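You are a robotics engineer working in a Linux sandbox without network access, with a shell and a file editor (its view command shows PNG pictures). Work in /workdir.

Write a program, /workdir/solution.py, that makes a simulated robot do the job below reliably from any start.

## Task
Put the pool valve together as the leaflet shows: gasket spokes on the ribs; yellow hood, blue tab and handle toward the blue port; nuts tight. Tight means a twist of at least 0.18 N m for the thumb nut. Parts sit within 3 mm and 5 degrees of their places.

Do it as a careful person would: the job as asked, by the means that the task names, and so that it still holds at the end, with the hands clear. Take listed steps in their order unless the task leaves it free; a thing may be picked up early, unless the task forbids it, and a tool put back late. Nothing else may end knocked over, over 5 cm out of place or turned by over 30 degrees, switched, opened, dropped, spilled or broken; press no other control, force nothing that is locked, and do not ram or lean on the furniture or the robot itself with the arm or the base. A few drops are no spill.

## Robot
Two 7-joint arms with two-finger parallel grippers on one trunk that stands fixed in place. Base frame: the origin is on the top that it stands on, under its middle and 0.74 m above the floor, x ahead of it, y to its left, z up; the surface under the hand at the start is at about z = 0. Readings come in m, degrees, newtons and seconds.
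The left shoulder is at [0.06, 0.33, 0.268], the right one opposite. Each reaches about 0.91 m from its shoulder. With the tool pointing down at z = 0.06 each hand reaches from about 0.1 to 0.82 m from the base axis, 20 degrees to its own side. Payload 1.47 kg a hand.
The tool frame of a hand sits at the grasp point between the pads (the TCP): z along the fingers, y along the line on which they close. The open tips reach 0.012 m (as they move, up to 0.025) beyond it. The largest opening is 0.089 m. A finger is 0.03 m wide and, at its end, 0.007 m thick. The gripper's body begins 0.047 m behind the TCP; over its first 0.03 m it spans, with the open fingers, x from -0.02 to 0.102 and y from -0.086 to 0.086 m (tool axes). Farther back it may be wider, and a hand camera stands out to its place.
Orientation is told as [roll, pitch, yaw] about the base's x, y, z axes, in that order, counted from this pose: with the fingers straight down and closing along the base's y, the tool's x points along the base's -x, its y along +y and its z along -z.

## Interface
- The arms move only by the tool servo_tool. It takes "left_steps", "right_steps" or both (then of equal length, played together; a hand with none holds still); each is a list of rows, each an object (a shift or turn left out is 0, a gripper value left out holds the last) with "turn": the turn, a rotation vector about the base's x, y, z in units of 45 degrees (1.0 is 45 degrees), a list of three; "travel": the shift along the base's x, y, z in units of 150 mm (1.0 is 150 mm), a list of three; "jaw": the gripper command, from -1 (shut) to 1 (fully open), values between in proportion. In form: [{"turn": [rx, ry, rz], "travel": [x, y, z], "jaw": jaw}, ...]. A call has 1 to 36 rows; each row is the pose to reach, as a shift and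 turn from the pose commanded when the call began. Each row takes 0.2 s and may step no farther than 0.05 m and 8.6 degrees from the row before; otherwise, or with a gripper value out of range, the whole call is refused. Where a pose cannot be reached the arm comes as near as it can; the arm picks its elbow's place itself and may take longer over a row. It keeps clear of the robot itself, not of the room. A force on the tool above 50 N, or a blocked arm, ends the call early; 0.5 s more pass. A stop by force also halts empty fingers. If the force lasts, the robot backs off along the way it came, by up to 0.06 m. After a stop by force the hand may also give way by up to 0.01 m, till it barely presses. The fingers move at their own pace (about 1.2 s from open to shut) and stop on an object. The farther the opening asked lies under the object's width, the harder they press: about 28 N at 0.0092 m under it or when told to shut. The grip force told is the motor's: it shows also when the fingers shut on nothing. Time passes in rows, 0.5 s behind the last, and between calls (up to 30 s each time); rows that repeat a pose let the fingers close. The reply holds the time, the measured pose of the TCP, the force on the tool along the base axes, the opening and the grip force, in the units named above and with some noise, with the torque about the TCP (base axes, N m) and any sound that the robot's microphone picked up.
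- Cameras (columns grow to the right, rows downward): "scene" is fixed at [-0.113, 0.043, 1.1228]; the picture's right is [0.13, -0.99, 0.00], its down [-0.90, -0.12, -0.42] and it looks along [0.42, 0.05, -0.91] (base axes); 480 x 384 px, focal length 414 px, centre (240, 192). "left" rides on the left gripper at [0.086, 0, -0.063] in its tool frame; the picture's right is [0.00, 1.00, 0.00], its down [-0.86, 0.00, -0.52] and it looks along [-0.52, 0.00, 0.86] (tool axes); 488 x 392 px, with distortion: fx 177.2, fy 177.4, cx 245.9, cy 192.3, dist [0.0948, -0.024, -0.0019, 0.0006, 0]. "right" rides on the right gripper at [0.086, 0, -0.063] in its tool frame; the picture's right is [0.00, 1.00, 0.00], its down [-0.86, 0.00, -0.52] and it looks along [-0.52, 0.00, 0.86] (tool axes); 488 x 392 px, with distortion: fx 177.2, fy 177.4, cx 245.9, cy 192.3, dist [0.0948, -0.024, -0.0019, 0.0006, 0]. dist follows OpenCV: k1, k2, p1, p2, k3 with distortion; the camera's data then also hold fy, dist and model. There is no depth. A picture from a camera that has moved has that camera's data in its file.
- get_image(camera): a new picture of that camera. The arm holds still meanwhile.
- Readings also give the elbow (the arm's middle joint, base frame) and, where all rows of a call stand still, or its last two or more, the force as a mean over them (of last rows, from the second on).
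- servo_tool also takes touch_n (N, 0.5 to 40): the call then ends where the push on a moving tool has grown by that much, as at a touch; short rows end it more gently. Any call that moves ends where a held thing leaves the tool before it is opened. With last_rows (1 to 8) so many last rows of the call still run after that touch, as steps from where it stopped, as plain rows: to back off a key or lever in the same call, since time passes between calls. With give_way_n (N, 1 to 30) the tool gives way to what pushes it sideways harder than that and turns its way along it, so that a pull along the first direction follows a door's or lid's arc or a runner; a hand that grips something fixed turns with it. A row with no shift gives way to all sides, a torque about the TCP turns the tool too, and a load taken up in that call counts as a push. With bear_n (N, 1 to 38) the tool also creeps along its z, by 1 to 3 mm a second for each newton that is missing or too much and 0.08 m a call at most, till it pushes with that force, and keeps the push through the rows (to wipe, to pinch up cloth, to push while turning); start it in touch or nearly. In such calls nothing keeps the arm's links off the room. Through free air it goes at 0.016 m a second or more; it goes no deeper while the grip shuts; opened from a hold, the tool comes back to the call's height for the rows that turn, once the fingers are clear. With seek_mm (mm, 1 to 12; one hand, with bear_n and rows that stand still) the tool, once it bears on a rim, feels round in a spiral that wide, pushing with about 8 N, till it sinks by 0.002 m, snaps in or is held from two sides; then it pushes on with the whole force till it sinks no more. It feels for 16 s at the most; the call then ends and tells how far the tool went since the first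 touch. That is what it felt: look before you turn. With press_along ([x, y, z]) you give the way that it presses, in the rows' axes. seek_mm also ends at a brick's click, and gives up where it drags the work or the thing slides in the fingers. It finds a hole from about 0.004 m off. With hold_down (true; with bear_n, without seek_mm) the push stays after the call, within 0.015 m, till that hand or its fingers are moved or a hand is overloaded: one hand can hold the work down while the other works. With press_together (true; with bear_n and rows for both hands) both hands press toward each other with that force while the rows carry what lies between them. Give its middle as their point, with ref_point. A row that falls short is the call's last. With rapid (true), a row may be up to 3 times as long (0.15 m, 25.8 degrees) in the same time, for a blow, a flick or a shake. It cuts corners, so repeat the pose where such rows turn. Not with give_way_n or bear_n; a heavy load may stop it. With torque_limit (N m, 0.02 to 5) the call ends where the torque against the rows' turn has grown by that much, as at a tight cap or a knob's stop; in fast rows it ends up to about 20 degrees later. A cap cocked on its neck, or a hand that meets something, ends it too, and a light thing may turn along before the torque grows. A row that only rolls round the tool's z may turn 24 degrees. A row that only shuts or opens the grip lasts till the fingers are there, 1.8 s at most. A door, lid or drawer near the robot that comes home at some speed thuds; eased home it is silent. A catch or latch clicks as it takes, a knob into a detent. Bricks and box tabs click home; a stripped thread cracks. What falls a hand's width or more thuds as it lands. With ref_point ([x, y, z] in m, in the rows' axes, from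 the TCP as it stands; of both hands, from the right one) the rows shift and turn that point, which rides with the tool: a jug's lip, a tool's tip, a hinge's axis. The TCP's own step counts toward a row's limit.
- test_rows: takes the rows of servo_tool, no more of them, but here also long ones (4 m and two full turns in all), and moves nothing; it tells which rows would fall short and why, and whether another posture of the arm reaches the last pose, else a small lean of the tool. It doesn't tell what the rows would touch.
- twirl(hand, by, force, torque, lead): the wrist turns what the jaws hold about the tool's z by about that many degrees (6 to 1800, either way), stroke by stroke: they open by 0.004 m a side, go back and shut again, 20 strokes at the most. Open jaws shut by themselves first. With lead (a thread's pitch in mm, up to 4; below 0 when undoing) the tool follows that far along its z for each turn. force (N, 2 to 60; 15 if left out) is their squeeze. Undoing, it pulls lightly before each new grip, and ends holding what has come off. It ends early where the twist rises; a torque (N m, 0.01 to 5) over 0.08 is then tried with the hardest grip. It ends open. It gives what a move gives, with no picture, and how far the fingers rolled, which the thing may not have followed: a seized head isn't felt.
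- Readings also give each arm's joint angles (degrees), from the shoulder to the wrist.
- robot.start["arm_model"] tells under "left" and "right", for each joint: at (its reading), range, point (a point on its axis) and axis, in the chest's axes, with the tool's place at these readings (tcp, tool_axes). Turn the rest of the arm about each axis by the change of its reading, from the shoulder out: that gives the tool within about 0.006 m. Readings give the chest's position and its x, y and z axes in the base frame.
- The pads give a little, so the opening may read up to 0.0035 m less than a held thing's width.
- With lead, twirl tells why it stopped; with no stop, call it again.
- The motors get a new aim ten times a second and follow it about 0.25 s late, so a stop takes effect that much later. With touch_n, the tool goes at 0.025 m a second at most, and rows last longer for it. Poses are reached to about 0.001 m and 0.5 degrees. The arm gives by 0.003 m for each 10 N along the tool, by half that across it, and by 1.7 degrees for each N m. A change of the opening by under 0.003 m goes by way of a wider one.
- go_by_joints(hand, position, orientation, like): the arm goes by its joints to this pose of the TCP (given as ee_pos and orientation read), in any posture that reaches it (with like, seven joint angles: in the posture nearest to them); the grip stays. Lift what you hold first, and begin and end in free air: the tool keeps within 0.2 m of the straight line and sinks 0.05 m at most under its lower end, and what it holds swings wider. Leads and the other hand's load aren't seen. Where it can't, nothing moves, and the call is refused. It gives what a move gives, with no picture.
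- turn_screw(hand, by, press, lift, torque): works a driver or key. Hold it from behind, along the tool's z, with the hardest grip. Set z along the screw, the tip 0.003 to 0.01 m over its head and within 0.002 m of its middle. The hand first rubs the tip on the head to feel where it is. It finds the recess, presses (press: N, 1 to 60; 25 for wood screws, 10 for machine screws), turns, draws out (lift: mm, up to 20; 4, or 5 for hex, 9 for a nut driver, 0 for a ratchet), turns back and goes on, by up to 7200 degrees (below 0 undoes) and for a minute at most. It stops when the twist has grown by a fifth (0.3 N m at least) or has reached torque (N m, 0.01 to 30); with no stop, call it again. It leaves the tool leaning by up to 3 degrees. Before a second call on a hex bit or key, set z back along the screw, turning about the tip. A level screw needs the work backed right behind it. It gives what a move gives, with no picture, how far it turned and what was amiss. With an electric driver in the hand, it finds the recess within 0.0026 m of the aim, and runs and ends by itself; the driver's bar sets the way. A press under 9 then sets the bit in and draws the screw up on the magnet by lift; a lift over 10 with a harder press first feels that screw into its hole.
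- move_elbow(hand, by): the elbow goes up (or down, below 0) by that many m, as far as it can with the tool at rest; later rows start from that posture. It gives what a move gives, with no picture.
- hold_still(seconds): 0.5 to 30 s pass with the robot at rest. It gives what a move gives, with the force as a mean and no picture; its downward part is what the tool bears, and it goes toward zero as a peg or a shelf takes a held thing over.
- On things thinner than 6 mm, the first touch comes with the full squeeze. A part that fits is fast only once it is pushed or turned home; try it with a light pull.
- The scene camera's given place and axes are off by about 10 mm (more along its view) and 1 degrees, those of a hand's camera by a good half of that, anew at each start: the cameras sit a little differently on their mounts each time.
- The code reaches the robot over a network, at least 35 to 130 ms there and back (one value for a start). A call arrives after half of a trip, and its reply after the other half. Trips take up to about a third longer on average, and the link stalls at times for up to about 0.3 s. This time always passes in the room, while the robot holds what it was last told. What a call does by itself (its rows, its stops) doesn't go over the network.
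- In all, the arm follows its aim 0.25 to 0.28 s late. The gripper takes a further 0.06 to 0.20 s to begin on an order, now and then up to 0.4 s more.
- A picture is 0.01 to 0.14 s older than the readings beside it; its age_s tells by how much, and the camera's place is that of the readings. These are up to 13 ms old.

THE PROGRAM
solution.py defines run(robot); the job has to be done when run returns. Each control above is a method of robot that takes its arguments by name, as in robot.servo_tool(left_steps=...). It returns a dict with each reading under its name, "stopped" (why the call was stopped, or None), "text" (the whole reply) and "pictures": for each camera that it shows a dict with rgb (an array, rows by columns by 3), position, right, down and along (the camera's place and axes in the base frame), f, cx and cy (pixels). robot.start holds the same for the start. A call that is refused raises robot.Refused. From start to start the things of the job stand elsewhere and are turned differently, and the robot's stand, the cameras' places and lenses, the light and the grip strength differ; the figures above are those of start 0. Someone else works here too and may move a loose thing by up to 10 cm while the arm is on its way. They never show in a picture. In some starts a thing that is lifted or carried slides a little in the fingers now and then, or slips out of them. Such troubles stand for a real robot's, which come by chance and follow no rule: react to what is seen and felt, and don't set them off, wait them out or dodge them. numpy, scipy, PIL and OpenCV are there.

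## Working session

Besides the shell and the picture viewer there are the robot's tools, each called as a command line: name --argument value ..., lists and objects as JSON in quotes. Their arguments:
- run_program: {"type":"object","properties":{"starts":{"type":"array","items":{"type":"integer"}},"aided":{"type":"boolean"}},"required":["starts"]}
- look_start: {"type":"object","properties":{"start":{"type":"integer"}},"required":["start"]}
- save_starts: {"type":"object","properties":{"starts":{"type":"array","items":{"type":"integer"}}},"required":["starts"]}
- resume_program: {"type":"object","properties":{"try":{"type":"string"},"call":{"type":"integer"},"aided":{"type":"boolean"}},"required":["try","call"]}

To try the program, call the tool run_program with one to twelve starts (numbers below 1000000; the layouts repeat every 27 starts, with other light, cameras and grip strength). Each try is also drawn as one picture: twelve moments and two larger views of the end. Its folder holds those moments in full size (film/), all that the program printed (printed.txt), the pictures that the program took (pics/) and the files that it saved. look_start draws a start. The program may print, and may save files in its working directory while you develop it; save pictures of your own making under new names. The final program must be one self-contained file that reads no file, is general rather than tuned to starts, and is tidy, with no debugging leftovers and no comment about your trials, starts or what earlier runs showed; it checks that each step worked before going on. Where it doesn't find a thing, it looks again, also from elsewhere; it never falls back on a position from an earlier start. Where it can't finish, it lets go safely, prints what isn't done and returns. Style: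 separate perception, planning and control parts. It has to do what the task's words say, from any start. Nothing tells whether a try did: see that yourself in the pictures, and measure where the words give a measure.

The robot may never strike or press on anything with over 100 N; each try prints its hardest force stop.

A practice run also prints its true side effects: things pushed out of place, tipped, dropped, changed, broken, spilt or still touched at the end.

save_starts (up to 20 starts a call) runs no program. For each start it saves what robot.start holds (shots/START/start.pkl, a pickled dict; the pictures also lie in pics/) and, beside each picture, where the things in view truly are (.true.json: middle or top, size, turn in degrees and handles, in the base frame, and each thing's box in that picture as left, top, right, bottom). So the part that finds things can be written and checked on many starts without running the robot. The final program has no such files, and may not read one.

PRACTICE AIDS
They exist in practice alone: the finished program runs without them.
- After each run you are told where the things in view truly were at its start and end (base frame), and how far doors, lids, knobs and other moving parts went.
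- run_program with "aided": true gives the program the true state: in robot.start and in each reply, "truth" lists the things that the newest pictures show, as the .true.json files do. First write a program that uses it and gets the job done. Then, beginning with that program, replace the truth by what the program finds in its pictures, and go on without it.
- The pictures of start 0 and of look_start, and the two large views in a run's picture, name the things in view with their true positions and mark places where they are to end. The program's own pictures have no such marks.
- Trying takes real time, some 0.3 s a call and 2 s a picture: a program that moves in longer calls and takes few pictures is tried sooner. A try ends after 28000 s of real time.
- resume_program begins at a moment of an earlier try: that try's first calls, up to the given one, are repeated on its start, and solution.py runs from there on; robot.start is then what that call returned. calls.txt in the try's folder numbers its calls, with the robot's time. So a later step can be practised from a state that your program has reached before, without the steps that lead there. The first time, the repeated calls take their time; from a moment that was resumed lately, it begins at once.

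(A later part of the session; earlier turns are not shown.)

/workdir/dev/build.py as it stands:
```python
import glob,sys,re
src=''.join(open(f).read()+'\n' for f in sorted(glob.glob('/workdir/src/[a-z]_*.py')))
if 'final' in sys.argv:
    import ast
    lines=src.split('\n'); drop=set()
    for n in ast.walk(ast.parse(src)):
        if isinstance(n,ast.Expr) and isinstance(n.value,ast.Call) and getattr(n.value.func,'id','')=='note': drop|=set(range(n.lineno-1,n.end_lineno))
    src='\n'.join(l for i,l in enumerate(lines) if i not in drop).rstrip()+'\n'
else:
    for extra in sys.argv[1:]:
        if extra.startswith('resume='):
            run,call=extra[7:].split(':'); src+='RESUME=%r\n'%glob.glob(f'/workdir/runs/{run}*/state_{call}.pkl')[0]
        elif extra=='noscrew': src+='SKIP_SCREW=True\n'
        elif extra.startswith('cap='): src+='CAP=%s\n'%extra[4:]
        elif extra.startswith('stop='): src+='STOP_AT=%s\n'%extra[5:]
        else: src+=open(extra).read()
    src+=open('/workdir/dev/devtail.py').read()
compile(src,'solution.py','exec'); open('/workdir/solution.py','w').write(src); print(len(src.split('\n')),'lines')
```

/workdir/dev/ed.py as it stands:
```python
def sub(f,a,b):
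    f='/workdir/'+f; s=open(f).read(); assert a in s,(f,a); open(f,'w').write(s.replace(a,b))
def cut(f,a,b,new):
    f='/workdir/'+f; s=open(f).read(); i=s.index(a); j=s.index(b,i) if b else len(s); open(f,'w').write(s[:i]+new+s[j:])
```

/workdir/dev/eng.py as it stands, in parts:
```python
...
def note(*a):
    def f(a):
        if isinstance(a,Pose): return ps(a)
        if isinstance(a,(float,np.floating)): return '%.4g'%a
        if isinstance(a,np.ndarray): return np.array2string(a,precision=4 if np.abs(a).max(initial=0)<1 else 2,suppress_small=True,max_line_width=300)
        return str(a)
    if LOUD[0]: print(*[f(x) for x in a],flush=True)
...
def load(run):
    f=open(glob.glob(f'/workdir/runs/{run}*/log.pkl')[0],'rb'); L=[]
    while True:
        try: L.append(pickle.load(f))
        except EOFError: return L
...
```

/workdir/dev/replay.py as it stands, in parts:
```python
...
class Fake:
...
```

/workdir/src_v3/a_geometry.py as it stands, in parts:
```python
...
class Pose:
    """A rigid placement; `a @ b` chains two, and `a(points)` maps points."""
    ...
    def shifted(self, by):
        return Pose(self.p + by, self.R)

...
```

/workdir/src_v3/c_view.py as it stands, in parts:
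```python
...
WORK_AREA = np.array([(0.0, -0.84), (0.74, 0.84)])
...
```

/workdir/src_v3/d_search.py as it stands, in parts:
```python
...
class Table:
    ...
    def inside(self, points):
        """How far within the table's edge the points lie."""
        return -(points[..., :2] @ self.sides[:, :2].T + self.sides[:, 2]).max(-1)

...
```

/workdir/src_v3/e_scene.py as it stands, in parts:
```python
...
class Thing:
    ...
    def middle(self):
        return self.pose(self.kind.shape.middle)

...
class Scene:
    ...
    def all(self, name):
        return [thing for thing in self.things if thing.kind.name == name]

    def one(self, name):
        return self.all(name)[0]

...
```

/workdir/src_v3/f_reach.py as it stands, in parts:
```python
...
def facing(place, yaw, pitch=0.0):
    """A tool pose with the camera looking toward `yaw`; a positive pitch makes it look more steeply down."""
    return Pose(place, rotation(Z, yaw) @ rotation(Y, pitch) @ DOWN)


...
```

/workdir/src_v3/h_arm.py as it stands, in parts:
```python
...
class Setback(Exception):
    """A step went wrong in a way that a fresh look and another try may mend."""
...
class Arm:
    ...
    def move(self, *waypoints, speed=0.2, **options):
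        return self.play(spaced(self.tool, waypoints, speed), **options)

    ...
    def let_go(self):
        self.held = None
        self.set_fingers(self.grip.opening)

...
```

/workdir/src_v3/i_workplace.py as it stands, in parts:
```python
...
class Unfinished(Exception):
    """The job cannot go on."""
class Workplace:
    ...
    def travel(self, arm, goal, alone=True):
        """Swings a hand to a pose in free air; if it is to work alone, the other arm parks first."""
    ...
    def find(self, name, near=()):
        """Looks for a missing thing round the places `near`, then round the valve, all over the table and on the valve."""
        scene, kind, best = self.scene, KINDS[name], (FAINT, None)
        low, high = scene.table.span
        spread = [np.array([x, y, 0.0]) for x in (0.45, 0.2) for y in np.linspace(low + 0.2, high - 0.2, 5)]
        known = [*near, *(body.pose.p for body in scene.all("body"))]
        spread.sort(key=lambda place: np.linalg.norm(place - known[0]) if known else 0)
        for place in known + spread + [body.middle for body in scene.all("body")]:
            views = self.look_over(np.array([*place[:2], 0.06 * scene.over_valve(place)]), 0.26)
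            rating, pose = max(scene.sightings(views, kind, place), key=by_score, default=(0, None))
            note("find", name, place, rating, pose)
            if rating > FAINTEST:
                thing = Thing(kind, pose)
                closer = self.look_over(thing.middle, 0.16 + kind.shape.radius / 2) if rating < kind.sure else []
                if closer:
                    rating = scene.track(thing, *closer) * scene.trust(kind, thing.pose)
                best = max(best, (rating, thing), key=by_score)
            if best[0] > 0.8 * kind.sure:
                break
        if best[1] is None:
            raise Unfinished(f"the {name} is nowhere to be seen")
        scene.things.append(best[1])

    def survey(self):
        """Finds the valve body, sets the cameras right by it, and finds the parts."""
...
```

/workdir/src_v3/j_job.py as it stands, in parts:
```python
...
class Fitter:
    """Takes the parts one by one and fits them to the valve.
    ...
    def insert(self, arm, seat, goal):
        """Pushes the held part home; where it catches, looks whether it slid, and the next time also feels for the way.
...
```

```bash
cd /workdir; cat src/d_search.py | sed -n 1,330p
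```

```text
# ======================================================================================
# Perception: finding things by their colours
# ======================================================================================

PROBES = np.array([polar(np.sqrt((i + 0.5) / 500), 137.508 * i) for i in range(500)])
NO_SHIFT = np.zeros((1, 3))
ON_TABLE = stiffness((15, 15, 4, 5, 5, 25))
SETTLED = stiffness((8, 8, 0.7, 1, 1, 12))
ADRIFT = stiffness((15, 15, 15, 20, 20, 20))
MAP_STEP = 0.004
PALE = ("white", "grey", "steel", "beige")
CONFUSED_WITH = {"steel": (*PALE, "black"), "chrome": (*PALE, "black"), "shiny": PALE, "white": PALE}


def shade(kind, height):
    """The colour that tells a thing from its ground; up on the grey rotor or the black cover only its shine does."""
    if kind.name == "pin":
        return "shiny" if height > 0.085 else "chrome"
    return {"washer": "bright", "spring": "coiled"}.get(kind.name, kind.colour) if height > 0.06 else kind.colour


def square(centre, half):
    return np.array([np.subtract(centre[:2], half), np.add(centre[:2], 1.001 * half)])


def table_map(views, colour, box, height, screens, wary=False):
    """How much each place at this height shows the colour in the views, and the places."""
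    grid = table_grid(box, MAP_STEP, height)
    coarse = grid[1::3, 1::3]
    points = coarse.reshape(-1, 3)
    total, weights = np.zeros(grid.shape[:2]), np.full(grid.shape[:2], 1e-3)
    for view in views:
        seen = view.sees(points, screens, wary) / np.linalg.norm(points - view.eye.p, axis=1) ** 3
        weight = cv2.erode(cv2.resize(seen.reshape(coarse.shape[:2]), grid.shape[1::-1],
                                      interpolation=cv2.INTER_NEAREST), np.ones((3, 3)))
        total, weights = total + weight * sample(view.likeness(colour), view.project(grid)), weights + weight
    return total / weights, grid


def wood_map(views, screens, height, least):
    shown = table_map(views, "wood", WORK_AREA, height, screens)[0]
    return cv2.morphologyEx((shown > least).astype(np.uint8), cv2.MORPH_OPEN, np.ones((2, 2)))


def distance_map(marked):
    return (cv2.distanceTransform(1 - marked.astype(np.uint8), cv2.DIST_L2, 3) * MAP_STEP).astype(np.float32)


def best_fillings(shape, shown, origin):
    """Poses at which a shape lies on what a volume shows most, best first; they are climbed to from random ones."""
    random, points = np.random.default_rng(0), shape.inner[:80] - shape.middle
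    surround = gaussian_filter(shown, 0.6 * shape.radius / MAP_STEP, mode="constant")
    places = origin + random.uniform(0, shown.shape, (20000, 3)) * MAP_STEP
    turns = Rotation.from_quat(random.normal(size=(20000, 4))).as_matrix()

    def merits(relief, places, turns):
        spots = (places[:, None] + points @ turns.transpose(0, 2, 1) - origin) / MAP_STEP
        return map_coordinates(relief, spots.T, order=1, cval=-0.3).mean(0)

    for blur, count in ((3, 400), (2, 300), (1.2, 200), (0.6, 100), (0.3, 60)):
        relief = gaussian_filter(shown, blur) - 0.8 * surround
        order = np.argsort(-merits(relief, places, turns))[:count]
        places, turns = places[order], turns[order]
        best = merits(relief, places, turns)
        for _ in range(40):
            steps = random.normal(size=(count, 6)) * random.uniform(0.2, 2, (count, 1)) * blur * MAP_STEP
            moved, turned = places + steps[:, :3], Rotation.from_rotvec(2 * steps[:, 3:] / shape.radius).as_matrix() @ turns
            merit = merits(relief, moved, turned)
            better = merit > best
            places[better], turns[better], best[better] = moved[better], turned[better], merit[better]
    return [Pose(places[i] - turns[i] @ shape.middle, turns[i]) for i in np.argsort(-best)]


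class Table:
    """The outline of the table top, the wooden rests that stand on it, and where it is bare."""

    def __init__(self, views, screens):
        shown, grid = table_map(views, "table", WORK_AREA, 0.0, screens)
        patches = cv2.connectedComponents(cv2.erode((shown > 0.6).astype(np.uint8), np.ones((3, 3))))[1]
        sizes = np.bincount(patches.ravel())
        top = grid[(patches > 0) & (sizes[patches] > 500)][:, :2]
        self.sides, self.span = ConvexHull(top).equations, (top[:, 1].min(), top[:, 1].max())
        wood = wood_map(views, screens, 0.012, 0.45)
        self.rest_distances = distance_map(wood)
        self.clutter_distances = distance_map(wood | (cv2.medianBlur(shown.astype(np.float32), 5) < 0.6))

    def redraw_rests(self, views, screens, place):
        """Maps the rests round a place anew from near views, at the height at which these agree best."""
        near = np.linalg.norm((table_grid(WORK_AREA, MAP_STEP) - place)[..., :2], axis=2) < 0.06
        wood = max((wood_map(views, screens, height, 0.65) & near for height in (0.012, 0.021, RESTS_TOP)), key=np.sum)
        self.rest_distances = distance_map(np.where(near, wood, self.rest_distances == 0))

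    def inside(self, points):
        """How far within the table's edge the points lie."""
        return -(points[..., :2] @ self.sides[:, :2].T + self.sides[:, 2]).max(-1)

    def from_rests(self, points):
        return sample(self.rest_distances, (points[..., 1::-1] - WORK_AREA[0, ::-1]) / MAP_STEP)

    def from_clutter(self, points):
        return sample(self.clutter_distances, (points[..., 1::-1] - WORK_AREA[0, ::-1]) / MAP_STEP)


class Finder:
    """Looks for things in some views, among the (shape, pose) screens that are known already."""

    def __init__(self, views, screens, table):
        self.views, self.screens, self.table = views, screens, table

    def nearest(self, shape, place, count):
        """A finder with only the views that show most of a place, from nearest."""
        points = place + 0.7 * shape.radius * np.c_[PROBES[::25], np.zeros(20)] + (0, 0, 0.01)
        merits = [view.sees(points, self.screens).mean() ** 2 / np.linalg.norm(view.eye.p - place) for view in self.views]
        return Finder([self.views[i] for i in np.argsort(merits)[::-1][:count]], self.screens, self.table)

    def blobs(self, kind, box, floor):
        """Places where the kind's colour stands out in a patch of about its size, plainest first."""
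        size = min(kind.shape.radius, 0.12) / MAP_STEP
        height = floor + min(kind.resting_poses[0](kind.shape.middle)[2], 0.03 if kind.shape.radius > 0.03 else 0.01)
        screens = [(shape, at) for shape, at in self.screens if kind.colour != "white" or shape not in (GASKET, COVER)]
        shown, grid = table_map(self.views, shade(kind, height), box, height, screens, wary=not floor)
        shown *= self.table.inside(grid) > 0.03
        relief = cv2.GaussianBlur(shown, (0, 0), 0.4 * size) - 0.9 * cv2.GaussianBlur(shown, (0, 0), 1.0 * size)
        peaks = np.argwhere((relief == maximum_filter(relief, int(size) + 1)) & (relief > 0.03))
        return [grid[tuple(at)] * (1, 1, 0) for at in sorted(peaks, key=lambda at: -relief[tuple(at)])]

    def colour_match(self, kind, pose, view, shifts):
        """Per shift of a thing how well its area agrees with its colour's, and how much of it is in sight."""
        shape, eye, centre = kind.shape, view.eye.p, pose(kind.shape.middle)
        across = unit(np.cross(centre - eye, (0.31, 0.53, 0.19)))
        probes = centre + 1.25 * shape.radius * PROBES @ [across, unit(np.cross(centre - eye, across))]
        rays = probes - eye
        reach, solid = shape.cast(pose.inv(eye), rays @ pose.R)
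        lowest = pose(shape.corners)[:, 2].min()
        floor = lowest + 2 * MM if shape.small and lowest > RESTS_TOP else 0.0
        ground = eye + (eye[2] - floor) / np.maximum(-rays[:, 2:], 1e-3) * rays
        points = np.where(solid[:, None] < 0, ground, eye + np.minimum(reach, 9)[:, None] * rays)
        seen = view.sees(points, self.screens) & ((self.table.inside(ground) > 0) | (solid >= 0) & (not shape.small))
        colours = np.array([s.colour for s in shape.solids] + ["none"])[solid]
        own = colours == kind.colour
        pixels, moves = view.project(probes), view.project(centre + shifts) - view.project(centre)

        def shown(group):
            likeness = view.likeness(shade(kind, centre[2]))
            return sample(likeness, pixels[seen & group] + moves[:, None]).sum(1), (seen & group).sum()

        (inside, area), (outside, around) = shown(own), shown(solid < 0)
        match = inside / (area + 0.5 * outside + 1) * (1 - outside / (around + 10))
        return match, area / max(own.sum(), 1)

    def mark_match(self, kind, pose, shifts=NO_SHIFT):
        """Per shift how much of a thing's mark shows its colour; a mark that no view shows counts a quarter."""
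        corners = next(solid.corners for solid in kind.shape.solids if solid.colour == kind.mark)
        found, count = 0.25, 1.0
        for view in self.views:
            eye = pose.inv(view.eye.p)
            rays = (2 * corners + corners.mean(0)) / 3 - eye
            reach, solid = kind.shape.cast(eye, rays)
            on_mark = np.array([s.colour == kind.mark for s in kind.shape.solids] + [False])[solid]
            points = pose(eye + reach[on_mark, None] * rays[on_mark])
            points = points[view.sees(points, self.screens)]
            found = found + 8 * sample(view.likeness(kind.mark), view.project(points + shifts[:, None])).sum(1) / len(rays)
            count += 8 * len(points) / len(rays)
        return found / count

    def marked(self, kind, pose):
        """A pose, spun so that the thing's mark, if it has one, lies on its colour."""
        spins = [pose @ upright(0, 0, 0, turn) for turn in range(0, 360, 10)]
        return max(spins, key=lambda spun: self.mark_match(kind, spun).max()) if kind.mark else pose

    def agreement(self, kind, pose, shifts=NO_SHIFT):
        """The colour match over all views; what none of them shows well counts for little."""
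        matches, shares = zip(*[self.colour_match(kind, pose, view, shifts) for view in self.views])
        match = np.square(shares) @ matches / max(np.square(shares).sum(), 0.25)
        return match * (0.5 + 0.5 * ramp(self.mark_match(kind, pose, shifts), 0, 0.7)) if kind.mark else match

    def best_shift(self, kind, pose, reach):
        shifts = table_grid(square((0, 0), reach), reach / 4).reshape(-1, 3)
        match = self.agreement(kind, pose, shifts)
        return match.max(), pose.shifted(shifts[match.argmax()])

    def sight(self, kind, pose, firmness=ON_TABLE, spreads=QUICK):
        """Fits a thing near a pose; gives a rating, 0 to about 1, of whether it is truly there, and the pose."""
        pose, support = fit(kind.shape, pose, self.views, firmness, self.screens, spreads)
        return self.agreement(kind, pose)[0] * np.sqrt(0.2 + 1.6 * support), pose

    def standing_out(self, kind, pose):
        """The share of a thing that its best view shows against a ground that is not of like colour."""
        alike = CONFUSED_WITH.get(shade(kind, pose(kind.shape.middle)[2]), ())
        confusing = np.array([False] + [shape.solids[0].colour in alike for shape, _ in self.screens])
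        shares = []
        for eye in (view.eye.p for view in self.views if alike):
            rays = pose(kind.shape.inner[::5]) - eye
            reaches = [shape.cast(at.inv(eye), rays @ at.R, -2 * MM - 0.03 * shape.radius)[0] for shape, at in self.screens]
            shares.append(1 - confusing[np.argmin([np.full(len(rays), 9.0)] + reaches, axis=0)].mean())
        return max(shares, default=1.0)

    def credit(self, kind, rating, pose, floor):
        """A sighting with its rating lowered unless the thing has room, rests on something and stands out.

        Up on the valve, plain edges make up for a ground of like colour.
        """
        inner = pose(kind.shape.inner)
        if any((shape.distance(at.inv(inner)) < -1.5 * MM).mean() > 0.08 for shape, at in self.screens):
            return 0.0, pose
        by_edges = ramp(rating, 0.62, 0.85) if floor > RESTS_TOP else 0.0
        factor = 0.35 + 0.65 * max(ramp(self.standing_out(kind, pose), 0.1, 0.6), by_edges)
        if kind.shape.small:
            lowest = pose(kind.shape.corners)[:, 2].min() - floor
            afloat = min(abs(lowest - support) for support in ([0] if floor else kind.supports))
            factor *= (1 - 0.3 * ramp(afloat, 2 * MM, 6 * MM)) * ramp(lowest, -0.015, -0.004)
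        if kind.name in ("nut", "spring"):
            factor *= 1 if pose.tilt < 30 else 0.85 if pose.tilt < 70 else 0.99 if kind.name == "nut" else 0.95
        if kind.name == "pin" and pose.tilt < 30 and floor < RESTS_TOP:
            factor *= 0.85
        return rating * factor, pose

    def floors_under(self, place, below):
        """The heights, rising and lower than `below`, of what a small thing at this place would rest on."""
        eye, rays = place * (1, 1, 0) + 3 * Z, np.c_[0.012 * PROBES[::20], np.full(25, -3.0)]
        tops = np.array([3 * (1 - shape.cast(at.inv(eye), rays @ at.R)[0]) for shape, at in self.screens
                         if not shape.small or at.p[2] > RESTS_TOP])
        return np.sort(np.max(tops, axis=0, where=tops < below, initial=0.0)).round(4)

    def guesses(self, kind, place, floor, reach, count):
        """For each way of resting about a place so many (pose, floor) that cover the thing's colour best."""
        floors, poses = {floor}, kind.resting_poses
        if kind.shape.small:
            under = self.floors_under(place, floor + RESTS_TOP)
            floors = {floor, under[-1]} if floor < RESTS_TOP else {under[len(under) // 2], under[-1]}
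            poses = [pose.shifted(pose(kind.shape.inner).mean(0) * (-0.6, -0.6, 0)) for pose in poses]
        tried = sorted(((*self.best_shift(kind, pose.shifted(place + floor * Z), reach), floor)
                        for floor in floors for pose in poses), key=by_score, reverse=True)
        stances = {}
        for match, pose, floor in tried:
            stance = np.r_[pose.R[:, 2], pose.p[2] / 0.03, pose.R[:, 0] * (kind.period == 360 and not kind.mark) / 5]
            alike = stances.setdefault((round(pose.tilt), floor), [])
            new = len(alike) < count and not any(np.allclose(stance, other, atol=0.1) for other in alike)
            if new and match > max(0.15, 0.7 * tried[0][0]):
                alike.append(stance)
                yield pose, floor

    def examine(self, kind, place, floor=0.0, tries=4):
        """The best sighting of a thing that rests about a place, at this height or on something low there."""
        shape, best = kind.shape, (0.0, Pose(place), floor)
        reach, near = min(0.45 * shape.radius, 0.1), self.nearest(shape, place, 3)
        for pose, floor in self.nearest(shape, place, 1).guesses(kind, place, floor, reach, tries):
            turns = (0,) if shape.small else np.array([0, -1, 1]) * kind.yaw_step / 3
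            pose = pose if shape.small else near.best_shift(kind, pose, reach)[1]
            _, pose = max((near.best_shift(kind, pose.turned(rotation(Z, turn), pose(shape.middle)), reach / 3)
                           for turn in turns), key=by_score)
            sighting = near.sight(kind, self.marked(kind, pose), SETTLED if shape.small else ON_TABLE)
            best = max(best, (*near.credit(kind, *sighting, floor), floor), key=by_score)
        rating, pose, floor = best
        if not rating:
            return rating, pose
        again, freed = near.credit(kind, *near.sight(kind, pose, spreads=QUICK if shape.small else THOROUGH), floor)
        return max((rating, pose), (again * (0.9 if shape.small else 1), freed), key=by_score)

    def fallen(self, kind, box, others):
        """The best sighting of a large thing that may lie at any angle within a box, and is none of the `others`."""
        shape, tried, sightings = kind.shape, [], []
        views = [view.ignoring(kind.colour, others) for view in self.views]
        shown = np.stack([table_map(views, kind.colour, box, height, self.screens)[0] for height in np.arange(0, 0.2, MAP_STEP)], -1)
        for pose in best_fillings(shape, shown, np.r_[box[0], 0]):
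            stance = np.r_[pose(shape.middle) / 0.06, pose.R[:, 2]]
            if len(tried) < 5 and not any(np.allclose(stance, other, atol=0.2) for other in tried):
                tried.append(stance)
                for _ in range(2):
                    pose = self.marked(kind, pose)
                    rating, pose = self.sight(kind, pose, ADRIFT, THOROUGH)
                sightings.append(self.credit(kind, rating, pose, 0.0))
        return max(sightings, key=by_score)

    def leaning(self, kind, place):
        """The best sighting of a small thing that leans on a low one about a place."""
        shifts = np.array(list(product(range(-16, 17, 4), range(-16, 17, 4), range(-8, 13, 4)))) * MM
        leans = [rotation((*polar(1, way), 0), lean) for lean in (25, 55) for way in range(0, 360, 45)]
        poses = [Pose(place + 0.016 * Z - R @ kind.shape.middle, R) for R in leans]
        matches = [self.agreement(kind, pose, shifts) for pose in poses]
        best = sorted(((match.max(), pose.shifted(shifts[match.argmax()])) for match, pose in zip(matches, poses)), key=by_score)[-3:]
        return max((self.sight(kind, self.sight(kind, pose, ADRIFT)[1], ADRIFT) for _, pose in best), key=by_score)

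    def follow(self, kind, pose):
        """The best sighting of a thing last seen at a pose, which may have been misjudged or moved."""
        place = pose(kind.shape.middle) * (1, 1, 0)
        lowest = pose(kind.shape.corners)[:, 2].min()
        floor = self.floors_under(place, max(lowest, 0.002) + 0.006)[-1]
        rating, pose = self.credit(kind, *self.sight(kind, self.best_shift(kind, pose, 0.008)[1], spreads=THOROUGH), floor)
        sightings = [(rating * (0.88 if kind.shape.small else 1), pose)]
        if kind.shape.small or kind.name == "handle" or rating < kind.sure + 0.15:
            sightings.append(self.examine(kind, place, floor * (lowest > RESTS_TOP), 15 if kind.name == "nut" else 4))
        if kind.name == "washer" and len(self.views) > 1 and self.floors_under(place, RESTS_TOP)[-1] > 0.006:
            sightings.append(self.leaning(kind, place))
        if max(sightings, key=by_score)[0] < kind.sure:
            sightings += self.search(kind, square(place, 0.13))
        return max(sightings, key=by_score)

    def search(self, kind, box=WORK_AREA, count=1, floor=0.0):
        """(rating, pose) of the likeliest things of a kind that rest within a box, best first."""
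        sightings = []
        for place in self.blobs(kind, box, floor)[:count + 5]:
            if sum(rating > kind.sure for rating, _ in sightings) < count:
                sightings.append(self.examine(kind, place, floor))
        distinct = []
        for rating, pose in sorted(sightings, key=by_score, reverse=True):
            middle = pose(kind.shape.middle)
            if all(np.linalg.norm(middle - other(kind.shape.middle)) > kind.shape.radius for _, other in distinct):
                distinct.append((rating, pose))
        return distinct
```

```bash
cd /workdir; grep -n "WORK_AREA\|\.inside(" src/*.py | cut -c1-170; grep -n "def fence_in" -A22 src/e_scene.py; grep -n "^class View" -A40 src/c_view.py; cat runs/045_start243/calls.txt | sed -n 290,335p | tr '\n' ';'; python3 - <<'E'
import json,glob,numpy as np
P=np.array([0.687,-0.408,0.012])
for f in sorted(glob.glob('/workdir/runs/045_start243/pics/*.json'))[-34:]:
    j=json.load(open(f)); d=P-np.array(j['position']); z=d@j['along']
    print(f[-14:],j['position'],'px',np.round([j['cx']+j['f']*(d@j['right'])/z,j['cy']+j['f']*(d@j['down'])/z]),'z %.2f'%z)
E
```

```text
src/c_view.py:6:WORK_AREA = np.array([(0.0, -0.84), (0.74, 0.84)])
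src/c_view.py:38:            points = table_grid(WORK_AREA, 0.02).reshape(-1, 3)
src/d_search.py:42:    shown = table_map(views, "wood", WORK_AREA, height, screens)[0]
src/d_search.py:79:        shown, grid = table_map(views, "table", WORK_AREA, 0.0, screens)
src/d_search.py:90:        near = np.linalg.norm((table_grid(WORK_AREA, MAP_STEP) - place)[..., :2], axis=2) < 0.06
src/d_search.py:99:        return sample(self.rest_distances, (points[..., 1::-1] - WORK_AREA[0, ::-1]) / MAP_STEP)
src/d_search.py:102:        return sample(self.clutter_distances, (points[..., 1::-1] - WORK_AREA[0, ::-1]) / MAP_STEP)
src/d_search.py:123:        shown *= self.table.inside(grid) > 0.03
src/d_search.py:139:        seen = view.sees(points, self.screens) & ((self.table.inside(ground) > 0) | (solid >= 0) & (not shape.small))
src/d_search.py:300:    def search(self, kind, box=WORK_AREA, count=1, floor=0.0):
src/e_scene.py:95:    def take_stock(self, views, names=STOCK, box=WORK_AREA):
src/g_plan.py:277:        spots = table_grid(WORK_AREA, 0.03).reshape(-1, 3)
src/g_plan.py:279:        spots = spots[(reach > 0.25) & (reach < 0.55) & (self.table.inside(spots) > 0.12) & (spots[:, 0] > 0.15)]
src/i_workplace.py:92:                if heading < 0 or self.scene.table.inside(station(CAMERA.p)) > 0.12:
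87:    def fence_in(self):
88-        """Sets bounds at the table's two ends, beyond which other furniture may stand."""
89-        low, high = self.table.span
90-        self.walls = [(WALL, upright(0, high)), (WALL, upright(0, low, yaw=180))]
91-
92-    def finder(self, views, *without):
93-        return Finder(views, self.solids(*without), self.table)
94-
95-    def take_stock(self, views, names=STOCK, box=WORK_AREA):
96-        """Adds those of the missing things that the views show."""
97-        for group in LOOK_ALIKES:
98-            sightings = [(rating, Thing(KINDS[name], pose)) for name in self.missing(names) if name in group
99-                         for rating, pose in self.finder(views).search(KINDS[name], box, STOCK[name] - len(self.all(name)))]
100-            for rating, thing in sorted(sightings, key=by_score, reverse=True):
101-                taken = any(np.linalg.norm(thing.middle - other.middle) < 0.02 for other in self.things
102-                            if other.kind.name in group)
103-                if rating > FAINT and not taken and self.missing([thing.kind.name]):
104-                    note("stock", thing.kind.name, round(rating, 2), thing.pose)
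105-                    self.things.append(thing)
106-
107-    def trust(self, kind, pose):
108-        """Less than 1 where such a thing was supposed before and then not found, and 0 where one is fitted or cannot be."""
109-        middle = pose(kind.shape.middle)
64:class View:
65-    """One picture of a hand camera, with the pose and opening of that hand."""
66-
67-    def __init__(self, picture, camera, tool, gap):
68-        self.image = np.asarray(picture["rgb"], np.float32)
69-        self.focal = np.array([picture["f"], picture.get("fy", picture["f"])])
70-        self.centre = np.array([picture["cx"], picture["cy"]]) - 0.5
71-        self.lens = picture.get("dist", [0.0] * 5)
72-        self.size = np.array(self.image.shape[1::-1])
73-        self.camera, self.tool, self.gap, self.masks = camera, tool, gap, {}
74-
75-    @property
76-    def eye(self):
77-        return self.tool @ self.camera.mount
78-
79-    def project(self, points, eye=None):
80-        """Pixels of base-frame points; those out of the lens's field land far outside."""
81-        eye = eye or self.eye
82-        local = (points - eye.p) @ eye.R
83-        depth = np.maximum(local[..., 2], 1e-4)
84-        x, y = local[..., 0] / depth, local[..., 1] / depth
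85-        r2 = np.minimum(x * x + y * y, 3.5)
86-        k1, k2, p1, p2, k3 = self.lens
87-        radial = 1 + r2 * (k1 + r2 * (k2 + r2 * k3))
88-        bent = np.stack([x * radial + 2 * p1 * x * y + p2 * (r2 + 2 * x * x),
89-                         y * radial + 2 * p2 * x * y + p1 * (r2 + 2 * y * y)], -1)
90-        return np.where((r2 < 3.5)[..., None], bent * self.focal + self.centre, -1e3)
91-
92-    def sees(self, points, screens=(), wary=False):
93-        """Which points lie in the picture and behind neither the own gripper nor a (shape, pose) screen.
94-
95-        A wary look takes the screens to be a little larger than they are.
96-        """
97-        pixels, eye = self.project(points), self.eye.p
98-        seen = ((pixels > 2) & (pixels < self.size - 3)).all(-1)
99-        rays = points - eye
100-        gripper = fingers(round(self.gap, 3)), self.tool, (1.7 if wary else 0.7) * MM
101-        grown = [(shape, pose, 2 * MM + 0.04 * shape.radius if wary else -0.2 * MM) for shape, pose in screens]
102-        for shape, pose, margin in [gripper] + grown:
103-            centre = pose(shape.middle) - eye
104-            along = np.clip(rays @ centre / (rays * rays).sum(1), 0, 1)
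290 533.6 s servo_tool;291 537.4 s servo_tool;292 541.2 s servo_tool;293 545.5 s servo_tool;294 549.5 s servo_tool;295 553.5 s servo_tool;296 557.5 s servo_tool;297 561.5 s servo_tool;298 566.4 s servo_tool;299 571.2 s servo_tool;300 575.9 s servo_tool;301 579.8 s servo_tool;302 584.3 s servo_tool;303 588.3 s servo_tool;304 589.8 s servo_tool;305 592.7 s servo_tool;306 594.1 s servo_tool;307 596.5 s servo_tool;308 597.7 s servo_tool;309 599.1 s servo_tool;310 600.7 s servo_tool;311 601.8 s hold_still;312 601.9 s get_image;313 608.0 s servo_tool;314 612.0 s servo_tool;315 613.1 s hold_still;316 613.2 s get_image;317 616.0 s servo_tool;318 617.1 s hold_still;319 617.2 s get_image;320 620.4 s servo_tool;321 622.9 s servo_tool;322 623.9 s servo_tool;323 625.3 s servo_tool;324 626.9 s servo_tool;325 629.2 s servo_tool;326 631.7 s servo_tool;327 635.5 s servo_tool;328 636.6 s hold_still;329 636.7 s get_image;330 640.1 s servo_tool;331 643.9 s servo_tool;332 645.0 s hold_still;333 645.0 s get_image;334 649.6 s servo_tool;335 650.7 s hold_still;254_right.json [0.443, 0.1192, 0.2306] px [511. 264.] z 0.34
291_right.json [0.4392, -0.0263, 0.2333] px [ 268. 2108.] z -0.05
294_right.json [0.4643, 0.0924, 0.2643] px [623. 148.] z 0.26
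298_right.json [0.359, -0.414, 0.1675] px [72028. 56472.] z -0.00
301_right.json [0.395, -0.3439, 0.1566] px [  64. 1070.] z -0.06
312_right.json [0.3348, 0.2351, 0.2203] px [522. 267.] z 0.40
355_right.json [0.2098, 0.1143, 0.2334] px [-174.  223.] z 0.29
359_right.json [0.4586, -0.4422, 0.173] px [-76.  71.] z 0.13
362_right.json [0.5286, -0.3599, 0.1622] px [ 449. -715.] z 0.04
373_right.json [0.513, -0.0824, 0.2432] px [374. 297.] z 0.32
/377_left.json [0.3262, 0.0081, 0.3014] px [-289. -353.] z 0.14
/380_left.json [0.4288, 0.1315, 0.3009] px [676.  82.] z 0.25
384_right.json [0.4749, -0.1428, 0.2609] px [335. -95.] z 0.21
387_right.json [0.4533, -0.0352, 0.2431] px [375. 321.] z 0.35
391_right.json [0.4905, -0.4411, 0.244] px [72. 67.] z 0.20
394_right.json [0.5033, -0.2773, 0.2424] px [430. 127.] z 0.22
/398_left.json [0.4483, 0.0059, 0.2416] px [ -399. -1020.] z 0.07
/401_left.json [0.5352, 0.1414, 0.2418] px [619. 224.] z 0.26
405_right.json [0.3759, -0.1457, 0.1954] px [-255.  989.] z -0.08
408_right.json [0.1254, 0.0275, 0.1954] px [349. 306.] z 0.55
412_right.json [0.3298, -0.468, 0.1966] px [3734. 3945.] z -0.01
415_right.json [0.3606, -0.2983, 0.1963] px [-689. 1636.] z -0.04
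/419_left.json [0.1199, -0.0503, 0.1937] px [-853.  -57.] z 0.11
/422_left.json [0.3724, 0.1001, 0.196] px [-1212.  1187.] z -0.06
/425_left.json [0.4991, 0.2431, 0.2418] px [-917. 5362.] z -0.02
/428_left.json [0.4988, 0.4052, 0.2409] px [486. 389.] z 0.43
/431_left.json [0.3464, 0.2351, 0.1957] px [  8. 581.] z -0.27
/435_left.json [0.3517, 0.4051, 0.1937] px [1030.  143.] z 0.20
/438_left.json [0.534, 0.503, 0.2414] px [-114029.  102497.] z -0.00
/441_left.json [0.4516, 0.6463, 0.242] px [319. 460.] z 0.59
/444_left.json [0.3728, 0.5462, 0.1946] px [-1674.   970.] z -0.09
/449_left.json [0.1219, 0.7028, 0.1946] px [242. 344.] z 0.96
/453_left.json [0.3361, 0.0065, 0.3019] px [-262. -349.] z 0.14
/456_left.json [0.4371, 0.1345, 0.3015] px [655.  99.] z 0.26
```

```bash
cd /workdir; sed -n 1,62p src/c_view.py; sed -n 1,86p src/e_scene.py; ls runs/04[1-4]*/log.pkl runs/03[0-8]*/log.pkl 2>/dev/null | wc -l; grep -n "def load" -A10 dev/eng.py; cat dev/replay.py | head -40; python3 - <<'E'
import pickle,glob,numpy as np
for f in sorted(glob.glob('/workdir/runs/04[2-4]*/')):
    s=sorted(glob.glob(f+'state_*.pkl'))[0]; T=pickle.load(open(s,'rb'))['table']; S=T['sides']
    ys=np.linspace(T['span'][0]+.1,T['span'][1]-.1,6); far=[]
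    for y in ys:
        xs=np.arange(0.3,0.9,0.005); ins=-(np.c_[xs,np.full(len(xs),y)]@S[:,:2].T+S[:,2]).max(1); far.append(xs[ins>0].max() if (ins>0).any() else 0)
    print(f[-14:],np.round(T['span'],2),np.round(far,2))
E
```

```text
# ======================================================================================
# Perception: pictures, and fitting shapes to them
# ======================================================================================

WORK_AREA = np.array([(0.0, -0.84), (0.74, 0.84)])
QUICK, THOROUGH = (2.5, 1.5, 0.8), (5, 3.5, 2.5, 2, 1.5, 1, 0.8)
FROM_AFAR = (18, 14, 12, 10, 8, 6, 5, 4, 3, 3, 2, 2, 1.2, 1.2, 0.8, 0.7)


def table_grid(box, step, height=0.0):
    xs, ys = (np.arange(low, high, step) for low, high in box.T)
    return np.stack(np.broadcast_arrays(xs[:, None], ys, height), -1)


def sample(image, pixels):
    """Bilinear samples of an image at an array of pixels."""
    flat, width = pixels.reshape(-1, 2), 1024
    padded = np.zeros(((len(flat) // width + 1) * width, 2), np.float32)
    padded[:len(flat)] = flat
    values = cv2.remap(image, padded.reshape(-1, width, 2), None, cv2.INTER_LINEAR, borderMode=cv2.BORDER_REPLICATE)
    return values.reshape(-1, *image.shape[2:])[:len(flat)].reshape(*pixels.shape[:-1], *image.shape[2:])


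def ramp(values, low, high):
    return np.clip((values - low) / (high - low), 0, 1)


class Camera:
    """A hand camera: its true place on the tool, and the tint in which it shows the table."""

    def __init__(self):
        self.mount, self.table_tint = CAMERA, None

    def learn_tint(self, views):
        tints = []
        for view in views:
            points = table_grid(WORK_AREA, 0.02).reshape(-1, 3)
            tints.append(sample(view.tints(), view.project(points[view.sees(points)])))
        tints = np.vstack(tints)
        warm = tints[:, 1] < np.percentile(tints[:, 1], 25) + 0.1
        self.table_tint = np.median(tints[warm], axis=0)

    def find_mount(self, views):
        """Places the camera to a few mm by the dark outline of the open fingers."""
        shape, eye = fingers(round(views[0].gap, 3)), CAMERA.p
        points, tangents = shape.outline(eye)
        out = unit(np.cross(tangents, points - eye))
        ahead, behind = (np.isfinite(shape.cast(eye, points + s * MM * out - eye)[0]) for s in (1, -1))
        rim = (ahead != behind) & (points[:, 2] > -0.02)
        points, out = points[rim], np.where(ahead[rim, None], -out[rim], out[rim])
        light = np.log(np.max([view.image.mean(2) for view in views], axis=0) + 10)
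        best = np.zeros(3)
        for spans, steps, width in (((16, 16, 42), (2, 2, 3), 2.0), ((3, 3, 5), (0.5, 0.5, 1), 0.8)):
            axes = [np.arange(-span, span + 0.01, step) * MM for span, step in zip(spans, steps)]
            shifts = best + np.stack(np.meshgrid(*axes), -1).reshape(-1, 3)
            smooth = cv2.GaussianBlur(light, (0, 0), width)
            outside, inside = (sample(smooth, views[0].project(
                CAMERA.inv(points + s * width * MM * out) - shifts[:, None], Pose())) for s in (1, -1))
            best = shifts[(np.clip(outside - inside, -0.5, 0.5).mean(1) - 0.3 * inside.std(1)).argmax()]
        self.mount = CAMERA @ Pose(best)


# ======================================================================================
# Perception: what is where
# ======================================================================================

STOCK = {"leaflet": 1, "body": 1, "cover": 1, "rotor": 1, "gasket": 1, "handle": 1, "nut": 4, "washer": 1, "spring": 1, "pin": 1}
LOOK_ALIKES = (("leaflet",), ("body",), ("cover",), ("rotor",), ("gasket",), ("handle",), ("nut",), ("washer", "spring", "pin"))
LARGE_PARTS = ("gasket", "rotor", "cover", "handle")
PLAIN, FAINT, FAINTEST = 0.36, 0.3, 0.21
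VALVE_FLOORS = (0.058, 0.068, 0.085)


class Thing:
    """A thing at its last known pose, with the near views that show it there.

    `misses` lists the tool poses at which the fingers failed to take it, `doubts` counts the signs
    that it is not held as supposed, and `returns` how often it was put down again for that.
    """

    def __init__(self, kind, pose):
        self.kind, self.pose, self.views, self.misses = kind, kind.canonical(pose), [], []
        self.placed, self.astray, self.doubts, self.returns = False, False, 0, 0

    @property
    def corners(self):
        return self.pose(self.kind.shape.corners)

    @property
    def middle(self):
        return self.pose(self.kind.shape.middle)

    @property
    def bottom(self):
        return self.corners[:, 2].min()

    @property
    def on_rest(self):
        return bool(self.bottom > 0.005 and self.middle[2] < RESTS_TOP)

    @property
    def elusive(self):
        """Whether it is a small thing on the table that the fingers have missed."""
        return bool(self.misses) and self.kind.shape.small and self.bottom < 0.005


class Scene:
    """The things found so far, each where it was last seen."""

    def __init__(self, shoulders):
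        self.fixtures = [(POLE, Pose())] + [(ARM_BASE, upright(*shoulder[:2])) for shoulder in shoulders]
        self.things, self.mistakes, self.walls, self.table = [], [], [], None

    def all(self, name):
        return [thing for thing in self.things if thing.kind.name == name]

    def one(self, name):
        return self.all(name)[0]

    def missing(self, names=STOCK):
        return [name for name in names if len(self.all(name)) < STOCK[name]]

    def loose(self, name=None):
        return [thing for thing in self.things if not thing.placed and thing.kind.name not in ("body", "leaflet")
                and name in (None, thing.kind.name)]

    def riders(self, thing):
        """The small loose things that lie on top of a large one."""
        def rides(other):
            around = other.middle + other.kind.shape.radius * np.c_[PROBES[::10], np.zeros(50)] * 0.7
            below = np.vstack([around - depth * Z for depth in (0.004, 0.008, 0.012, 0.016)])
            higher = thing.pose.inv(other.middle)[2] > 0.002 and thing.pose.tilt < 45
            return higher and thing.kind.shape.distance(thing.pose.inv(below)).min() < 0

        return [other for other in self.loose() if other.kind.shape.small and not thing.kind.shape.small and rides(other)]

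    def neighbours(self, thing):
        """The loose things that leave no room for a finger beside a thing."""
        return [other for other in self.loose() if other is not thing
                and other.kind.shape.distance(other.pose.inv(thing.corners)).min() < 0.02]

    def over_valve(self, place, margin=0.0):
        return any(np.linalg.norm((place - body.pose.p)[:2]) < 0.09 + margin for body in self.all("body"))

    def solids(self, *without):
        return self.fixtures + [(thing.kind.shape, thing.pose) for thing in self.things if thing not in without]

43
34:def load(run):
35-    f=open(glob.glob(f'/workdir/runs/{run}*/log.pkl')[0],'rb'); L=[]
36-    while True:
37-        try: L.append(pickle.load(f))
38-        except EOFError: return L
39-def all_truth(n):
40-    T={}
41-    for m in (n%27,n%27+27):
42-        for t in truth(m): T.setdefault((t['name'],tuple(np.round(t['centre'],2))),t)
43-    return list(T.values())
44-def compare(scene,n):
"""python3 replay.py RUN : runs the current sources against a logged run until the calls differ; `F` is the Fitter."""
from eng import *
class Out(BaseException): pass
class Fake:
    class Refused(Exception): pass
    def __init__(s,run,upto=None):
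        s.L=load(run); s.start=s.L[0][2]; s.i=0; s.upto=upto or len(s.L)-1
    def __getattr__(s,name):
        def call(**kw):
            s.i+=1
            if s.i>s.upto: raise Out('end of log at %d'%s.i)
            nm,k,r=s.L[s.i]
            if nm!=name: raise Out(f'call {s.i}: {name} but logged {nm}')
            if isinstance(r,str): raise s.Refused(r)
            return r
        return call
def replay(run,upto=None):
    R=Fake(run,upto); F=Fitter(R)
    try: F.assemble()
    except Out as e: print('OUT',e)
    except Exception: import traceback; traceback.print_exc()
    return F,R
if __name__=='__main__': F,R=replay(sys.argv[1])
/042_start216/ [-0.56  0.75] [0.74 0.74 0.74 0.74 0.74 0.74]
/042_start219/ [-0.76  0.56] [0.74 0.74 0.74 0.74 0.74 0.74]
/042_start222/ [-0.57  0.76] [0.74 0.74 0.74 0.74 0.74 0.74]
/042_start231/ [-0.56  0.76] [0.74 0.74 0.74 0.74 0.74 0.74]
/043_start232/ [-0.56  0.76] [0.74 0.74 0.74 0.74 0.74 0.74]
/043_start233/ [-0.46  0.84] [0.74 0.74 0.74 0.74 0.74 0.74]
/043_start234/ [-0.56  0.76] [0.74 0.74 0.74 0.74 0.74 0.74]
/043_start235/ [-0.5  0.8] [0.74 0.74 0.74 0.74 0.74 0.72]
/044_start236/ [-0.46  0.84] [0.74 0.74 0.74 0.74 0.74 0.74]
/044_start237/ [-0.5  0.8] [0.74 0.74 0.74 0.74 0.74 0.74]
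/044_start238/ [-0.56  0.76] [0.74 0.74 0.74 0.74 0.74 0.74]
/044_start239/ [-0.66  0.65] [0.74 0.74 0.74 0.74 0.74 0.74]
```

```bash
cd /workdir; python3 - <<'E'
import sys; sys.path.insert(0,'dev')
from ed import *
sub('src/c_view.py','(0.74, 0.84)])','(0.86, 0.84)])')
sub('src/i_workplace.py','for x in (0.45, 0.2) for y in','for x in (0.45, 0.2, 0.68) for y in')
E
cat > dev/t126.py <<'E'
from replay import *
run=sys.argv[1]; out=[]
globals()['note']=lambda *a:None
import eng; eng.note=lambda *a:None
for far in (0.74,0.86):
    eng.WORK_AREA[1,0]=far
    R=Fake(run); F=Fitter(R); t0=time.process_time()
    try: F.place.survey()
    except Out as e: print(run,far,'OUT',e); continue
    S=F.scene.table.sides; xs=np.arange(0.3,0.9,0.005); edge=[]
    for y in np.linspace(F.scene.table.span[0]+.1,F.scene.table.span[1]-.1,4):
        ins=F.scene.table.inside(np.c_[xs,np.full(len(xs),y)]); edge.append(xs[ins>0].max())
    out.append((F.scene,time.process_time()-t0,R.i,np.round(edge,2)))
(a,ta,ia,ea),(b,tb,ib,eb)=out
diff=[]
for t in a.things:
    c=b.all(t.kind.name); d=min([np.linalg.norm(t.middle-u.middle) for u in c],default=9)
    if d>0.002: diff.append((t.kind.name,round(d*1e3,1)))
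print(run,'calls',ia,ib,'cpu %.0f %.0f'%(ta,tb),'n',len(a.things),len(b.things),'span',np.round(a.table.span,2),np.round(b.table.span,2),'edge',eb,diff)
E
cd dev; nproc; ls ../runs/0[34]*/log.pkl | tail -20 | cut -d/ -f3 | grep -v "041_" | OPENBLAS_NUM_THREADS=1 timeout 560 xargs -P 4 -n 1 python3 t126.py 2>&1 | cut -c1-220
```

```text
2
034_start152 calls 43 43 cpu 17 19 n 13 13 span [-0.46  0.84] [-0.46  0.84] edge [0.8 0.8 0.8 0.8] []
034_start154 calls 45 45 cpu 18 19 n 13 13 span [-0.5  0.8] [-0.5  0.8] edge [0.75 0.75 0.75 0.75] []
034_start156 calls 46 46 cpu 23 24 n 13 13 span [-0.5  0.8] [-0.5  0.8] edge [0.75 0.75 0.75 0.75] [('leaflet', np.float64(2.7))]
034_start153 calls 42 42 cpu 25 25 n 13 13 span [-0.56  0.76] [-0.56  0.76] edge [0.8 0.8 0.8 0.8] []
035_start158 calls 42 42 cpu 19 19 n 13 13 span [-0.65  0.66] [-0.65  0.66] edge [0.8 0.8 0.8 0.8] []
035_start153 calls 42 42 cpu 21 21 n 13 13 span [-0.56  0.76] [-0.56  0.76] edge [0.8 0.8 0.8 0.8] []
035_start165 calls 41 41 cpu 17 17 n 13 13 span [-0.76  0.56] [-0.76  0.56] edge [0.8 0.8 0.8 0.8] []
042_start216 calls 45 45 cpu 18 17 n 13 13 span [-0.56  0.75] [-0.56  0.75] edge [0.8 0.8 0.8 0.8] []
042_start219 calls 42 42 cpu 19 19 n 13 13 span [-0.76  0.56] [-0.76  0.56] edge [0.8 0.8 0.8 0.8] []
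042_start222 calls 42 42 cpu 19 20 n 13 13 span [-0.57  0.76] [-0.57  0.76] edge [0.8 0.8 0.8 0.8] [('leaflet', np.float64(9.6))]
042_start231 calls 40 40 cpu 18 17 n 12 12 span [-0.56  0.76] [-0.56  0.76] edge [0.8 0.8 0.8 0.8] []
043_start232 calls 42 42 cpu 21 22 n 13 13 span [-0.56  0.76] [-0.56  0.76] edge [0.8 0.8 0.8 0.8] [('leaflet', np.float64(8.0))]
043_start233 calls 43 43 cpu 17 17 n 13 13 span [-0.46  0.84] [-0.46  0.84] edge [0.8 0.8 0.8 0.8] [('leaflet', np.float64(10.0))]
043_start234 calls 42 42 cpu 18 19 n 13 13 span [-0.56  0.76] [-0.56  0.76] edge [0.8 0.8 0.8 0.8] []
043_start235 calls 46 46 cpu 17 17 n 13 13 span [-0.5  0.8] [-0.5  0.8] edge [0.75 0.75 0.75 0.75] [('leaflet', np.float64(8.7))]
044_start236 calls 41 41 cpu 18 19 n 13 13 span [-0.46  0.84] [-0.46  0.84] edge [0.8 0.8 0.8 0.8] [('leaflet', np.float64(14.9))]
044_start239 calls 42 42 cpu 19 19 n 13 13 span [-0.66  0.65] [-0.66  0.65] edge [0.8 0.8 0.8 0.8] []
044_start237 calls 45 45 cpu 20 20 n 13 13 span [-0.5  0.8] [-0.5  0.8] edge [0.75 0.75 0.75 0.75] []
044_start238 calls 42 42 cpu 20 19 n 13 13 span [-0.56  0.76] [-0.56  0.76] edge [0.8 0.8 0.8 0.8] []
```

```bash
cd /workdir; sed -i 's/for x in (0.45, 0.2, 0.68) for y in/for x in (0.45, 0.2, 0.66) for y in/' src/i_workplace.py; grep -n "def refit_leaflet" -A14 src/e_scene.py; cat > dev/t127.py <<'E'
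from replay import *
run=sys.argv[1]
import eng; eng.note=lambda *a:None
L=load(run); T=None
for c in L:
    r=c[2]
    if isinstance(r,dict) and r.get('truth'):
        t=r['truth']; t=t.get('things',[]) if isinstance(t,dict) else t
        for x in t:
            if x['name']=='leaflet': T=x
o=[]
for far in (0.74,0.86):
    eng.WORK_AREA[1,0]=far
    R=Fake(run); F=Fitter(R); F.place.survey(); l=F.scene.one('leaflet'); o.append((np.round((l.middle-T['centre'])*1e3),round(l.pose.yaw-T['yaw'],1)))
print(run,*o)
E
cd dev; echo 042_start222 043_start232 043_start233 043_start235 044_start236 034_start156 | tr ' ' '\n' | OPENBLAS_NUM_THREADS=1 timeout 560 xargs -P 3 -n 1 python3 t127.py 2>&1 | cut -c1-220
```

```text
194:    def refit_leaflet(self, views):
195-        """Places the leaflet anew, erring toward the work; its panels look alike, so its whole length is scanned."""
196-        leaflet = self.one("leaflet")
197-        finder, pose = self.finder(views, leaflet), upright(*leaflet.pose.p[:2], 0, leaflet.pose.yaw)
198-        pose = max((pose @ Pose(along * X) for along in np.linspace(-0.2, 0.2, 27)),
199-                   key=lambda slid: finder.agreement(leaflet.kind, slid)[0])
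200-        near = finder.nearest(LEAFLET, pose.p, 6)
201-        guess = near.best_shift(leaflet.kind, pose, 0.02)[1]
202-        pose = near.sight(leaflet.kind, guess, stiffness((15, 15, 0.1, 0.05, 0.05, 5)), (6, 4, 2.5, 1.5))[1]
203-        leaflet.pose = pose.shifted(-0.004 * pose.R[:, 1])
204-
205-    def calibrate(self, views):
206-        """Fits the valve body and the cameras' mounts together; gives the share of edges found."""
207-        body, cameras = self.one("body"), list({id(view.camera): view.camera for view in views}.values())
208-        body.pose, support = fit(BODY, upright(*body.pose.p[:2], 0, body.pose.yaw), views,
043_start233 (array([ 4.,  2., -0.]), np.float64(0.5)) (array([14., -0., -0.]), np.float64(181.6))
042_start222 (array([ 2.,  1., -0.]), np.float64(-0.5)) (array([11.,  3., -0.]), np.float64(179.5))
043_start232 (array([ 1.,  1., -0.]), np.float64(0.3)) (array([ 9.,  2., -0.]), np.float64(180.2))
044_start236 (array([ 10., -10.,  -0.]), np.float64(179.8)) (array([-1.,  0.,  0.]), np.float64(0.2))
043_start235 (array([11., -0., -0.]), np.float64(180.0)) (array([ 2., -1.,  0.]), np.float64(0.2))
034_start156 (array([ 1.,  0., -0.]), np.float64(0.2)) (array([-2.,  0.,  0.]), np.float64(0.5))
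```

```bash
cd /workdir; python3 - <<'E'
import sys; sys.path.insert(0,'dev')
from ed import *
sub('src/e_scene.py','leaflet.pose = pose.shifted(-0.004 * pose.R[:, 1])','leaflet.pose = pose.shifted(-0.004 * np.sign(pose.R[0, 1]) * pose.R[:, 1])')
E
cat > dev/x_far.py <<'E'

# ---- practice: a nut is dropped far out on the table, and has to be found and fetched ----
_seats_on = seats_on
def seats_on(body): return [s for s in _seats_on(body) if s.kind.name == 'nut'][:1]
_parts_for = Fitter.parts_for
def _latest(F, seat):
    parts = _parts_for(F, seat)
    return [F.scene.things[-1]] if hasattr(F, '_lost') else sorted(parts, key=lambda t: t.middle[1])
Fitter.parts_for = _latest
def _line_up(F, arm, seat, goal):
    n = F._lost = getattr(F, '_lost', 0) + 1
    if n > 2: raise Unfinished('far enough')
    thing, was = arm.held, F.scene.one('body').pose.p + (0.05, -0.2, 0.1)
    low = F.scene.table.span[0]; edge = max(x for x in np.arange(0.6, 0.86, 0.005) if F.scene.table.inside(np.array([x, low + 0.2])) > 0)
    spot = (edge - (0.11, 0.07)[n - 1], low + (0.17, 0.27)[n - 1], 0.05 + 0.01 * n)
    F.place.travel(arm, facing((*spot[:2], 0.15), 180, 0)); arm.move(arm.tool.shifted(Z * (spot[2] - 0.15)))
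    arm.let_go(); note('FAULT dropped', arm.tool); thing.astray = True; thing.pose = Pose(was)
    raise Setback('lost on purpose')
Fitter.line_up = _line_up
E
python3 dev/build.py cap=420 dev/x_far.py
```

```text
2603 lines
```

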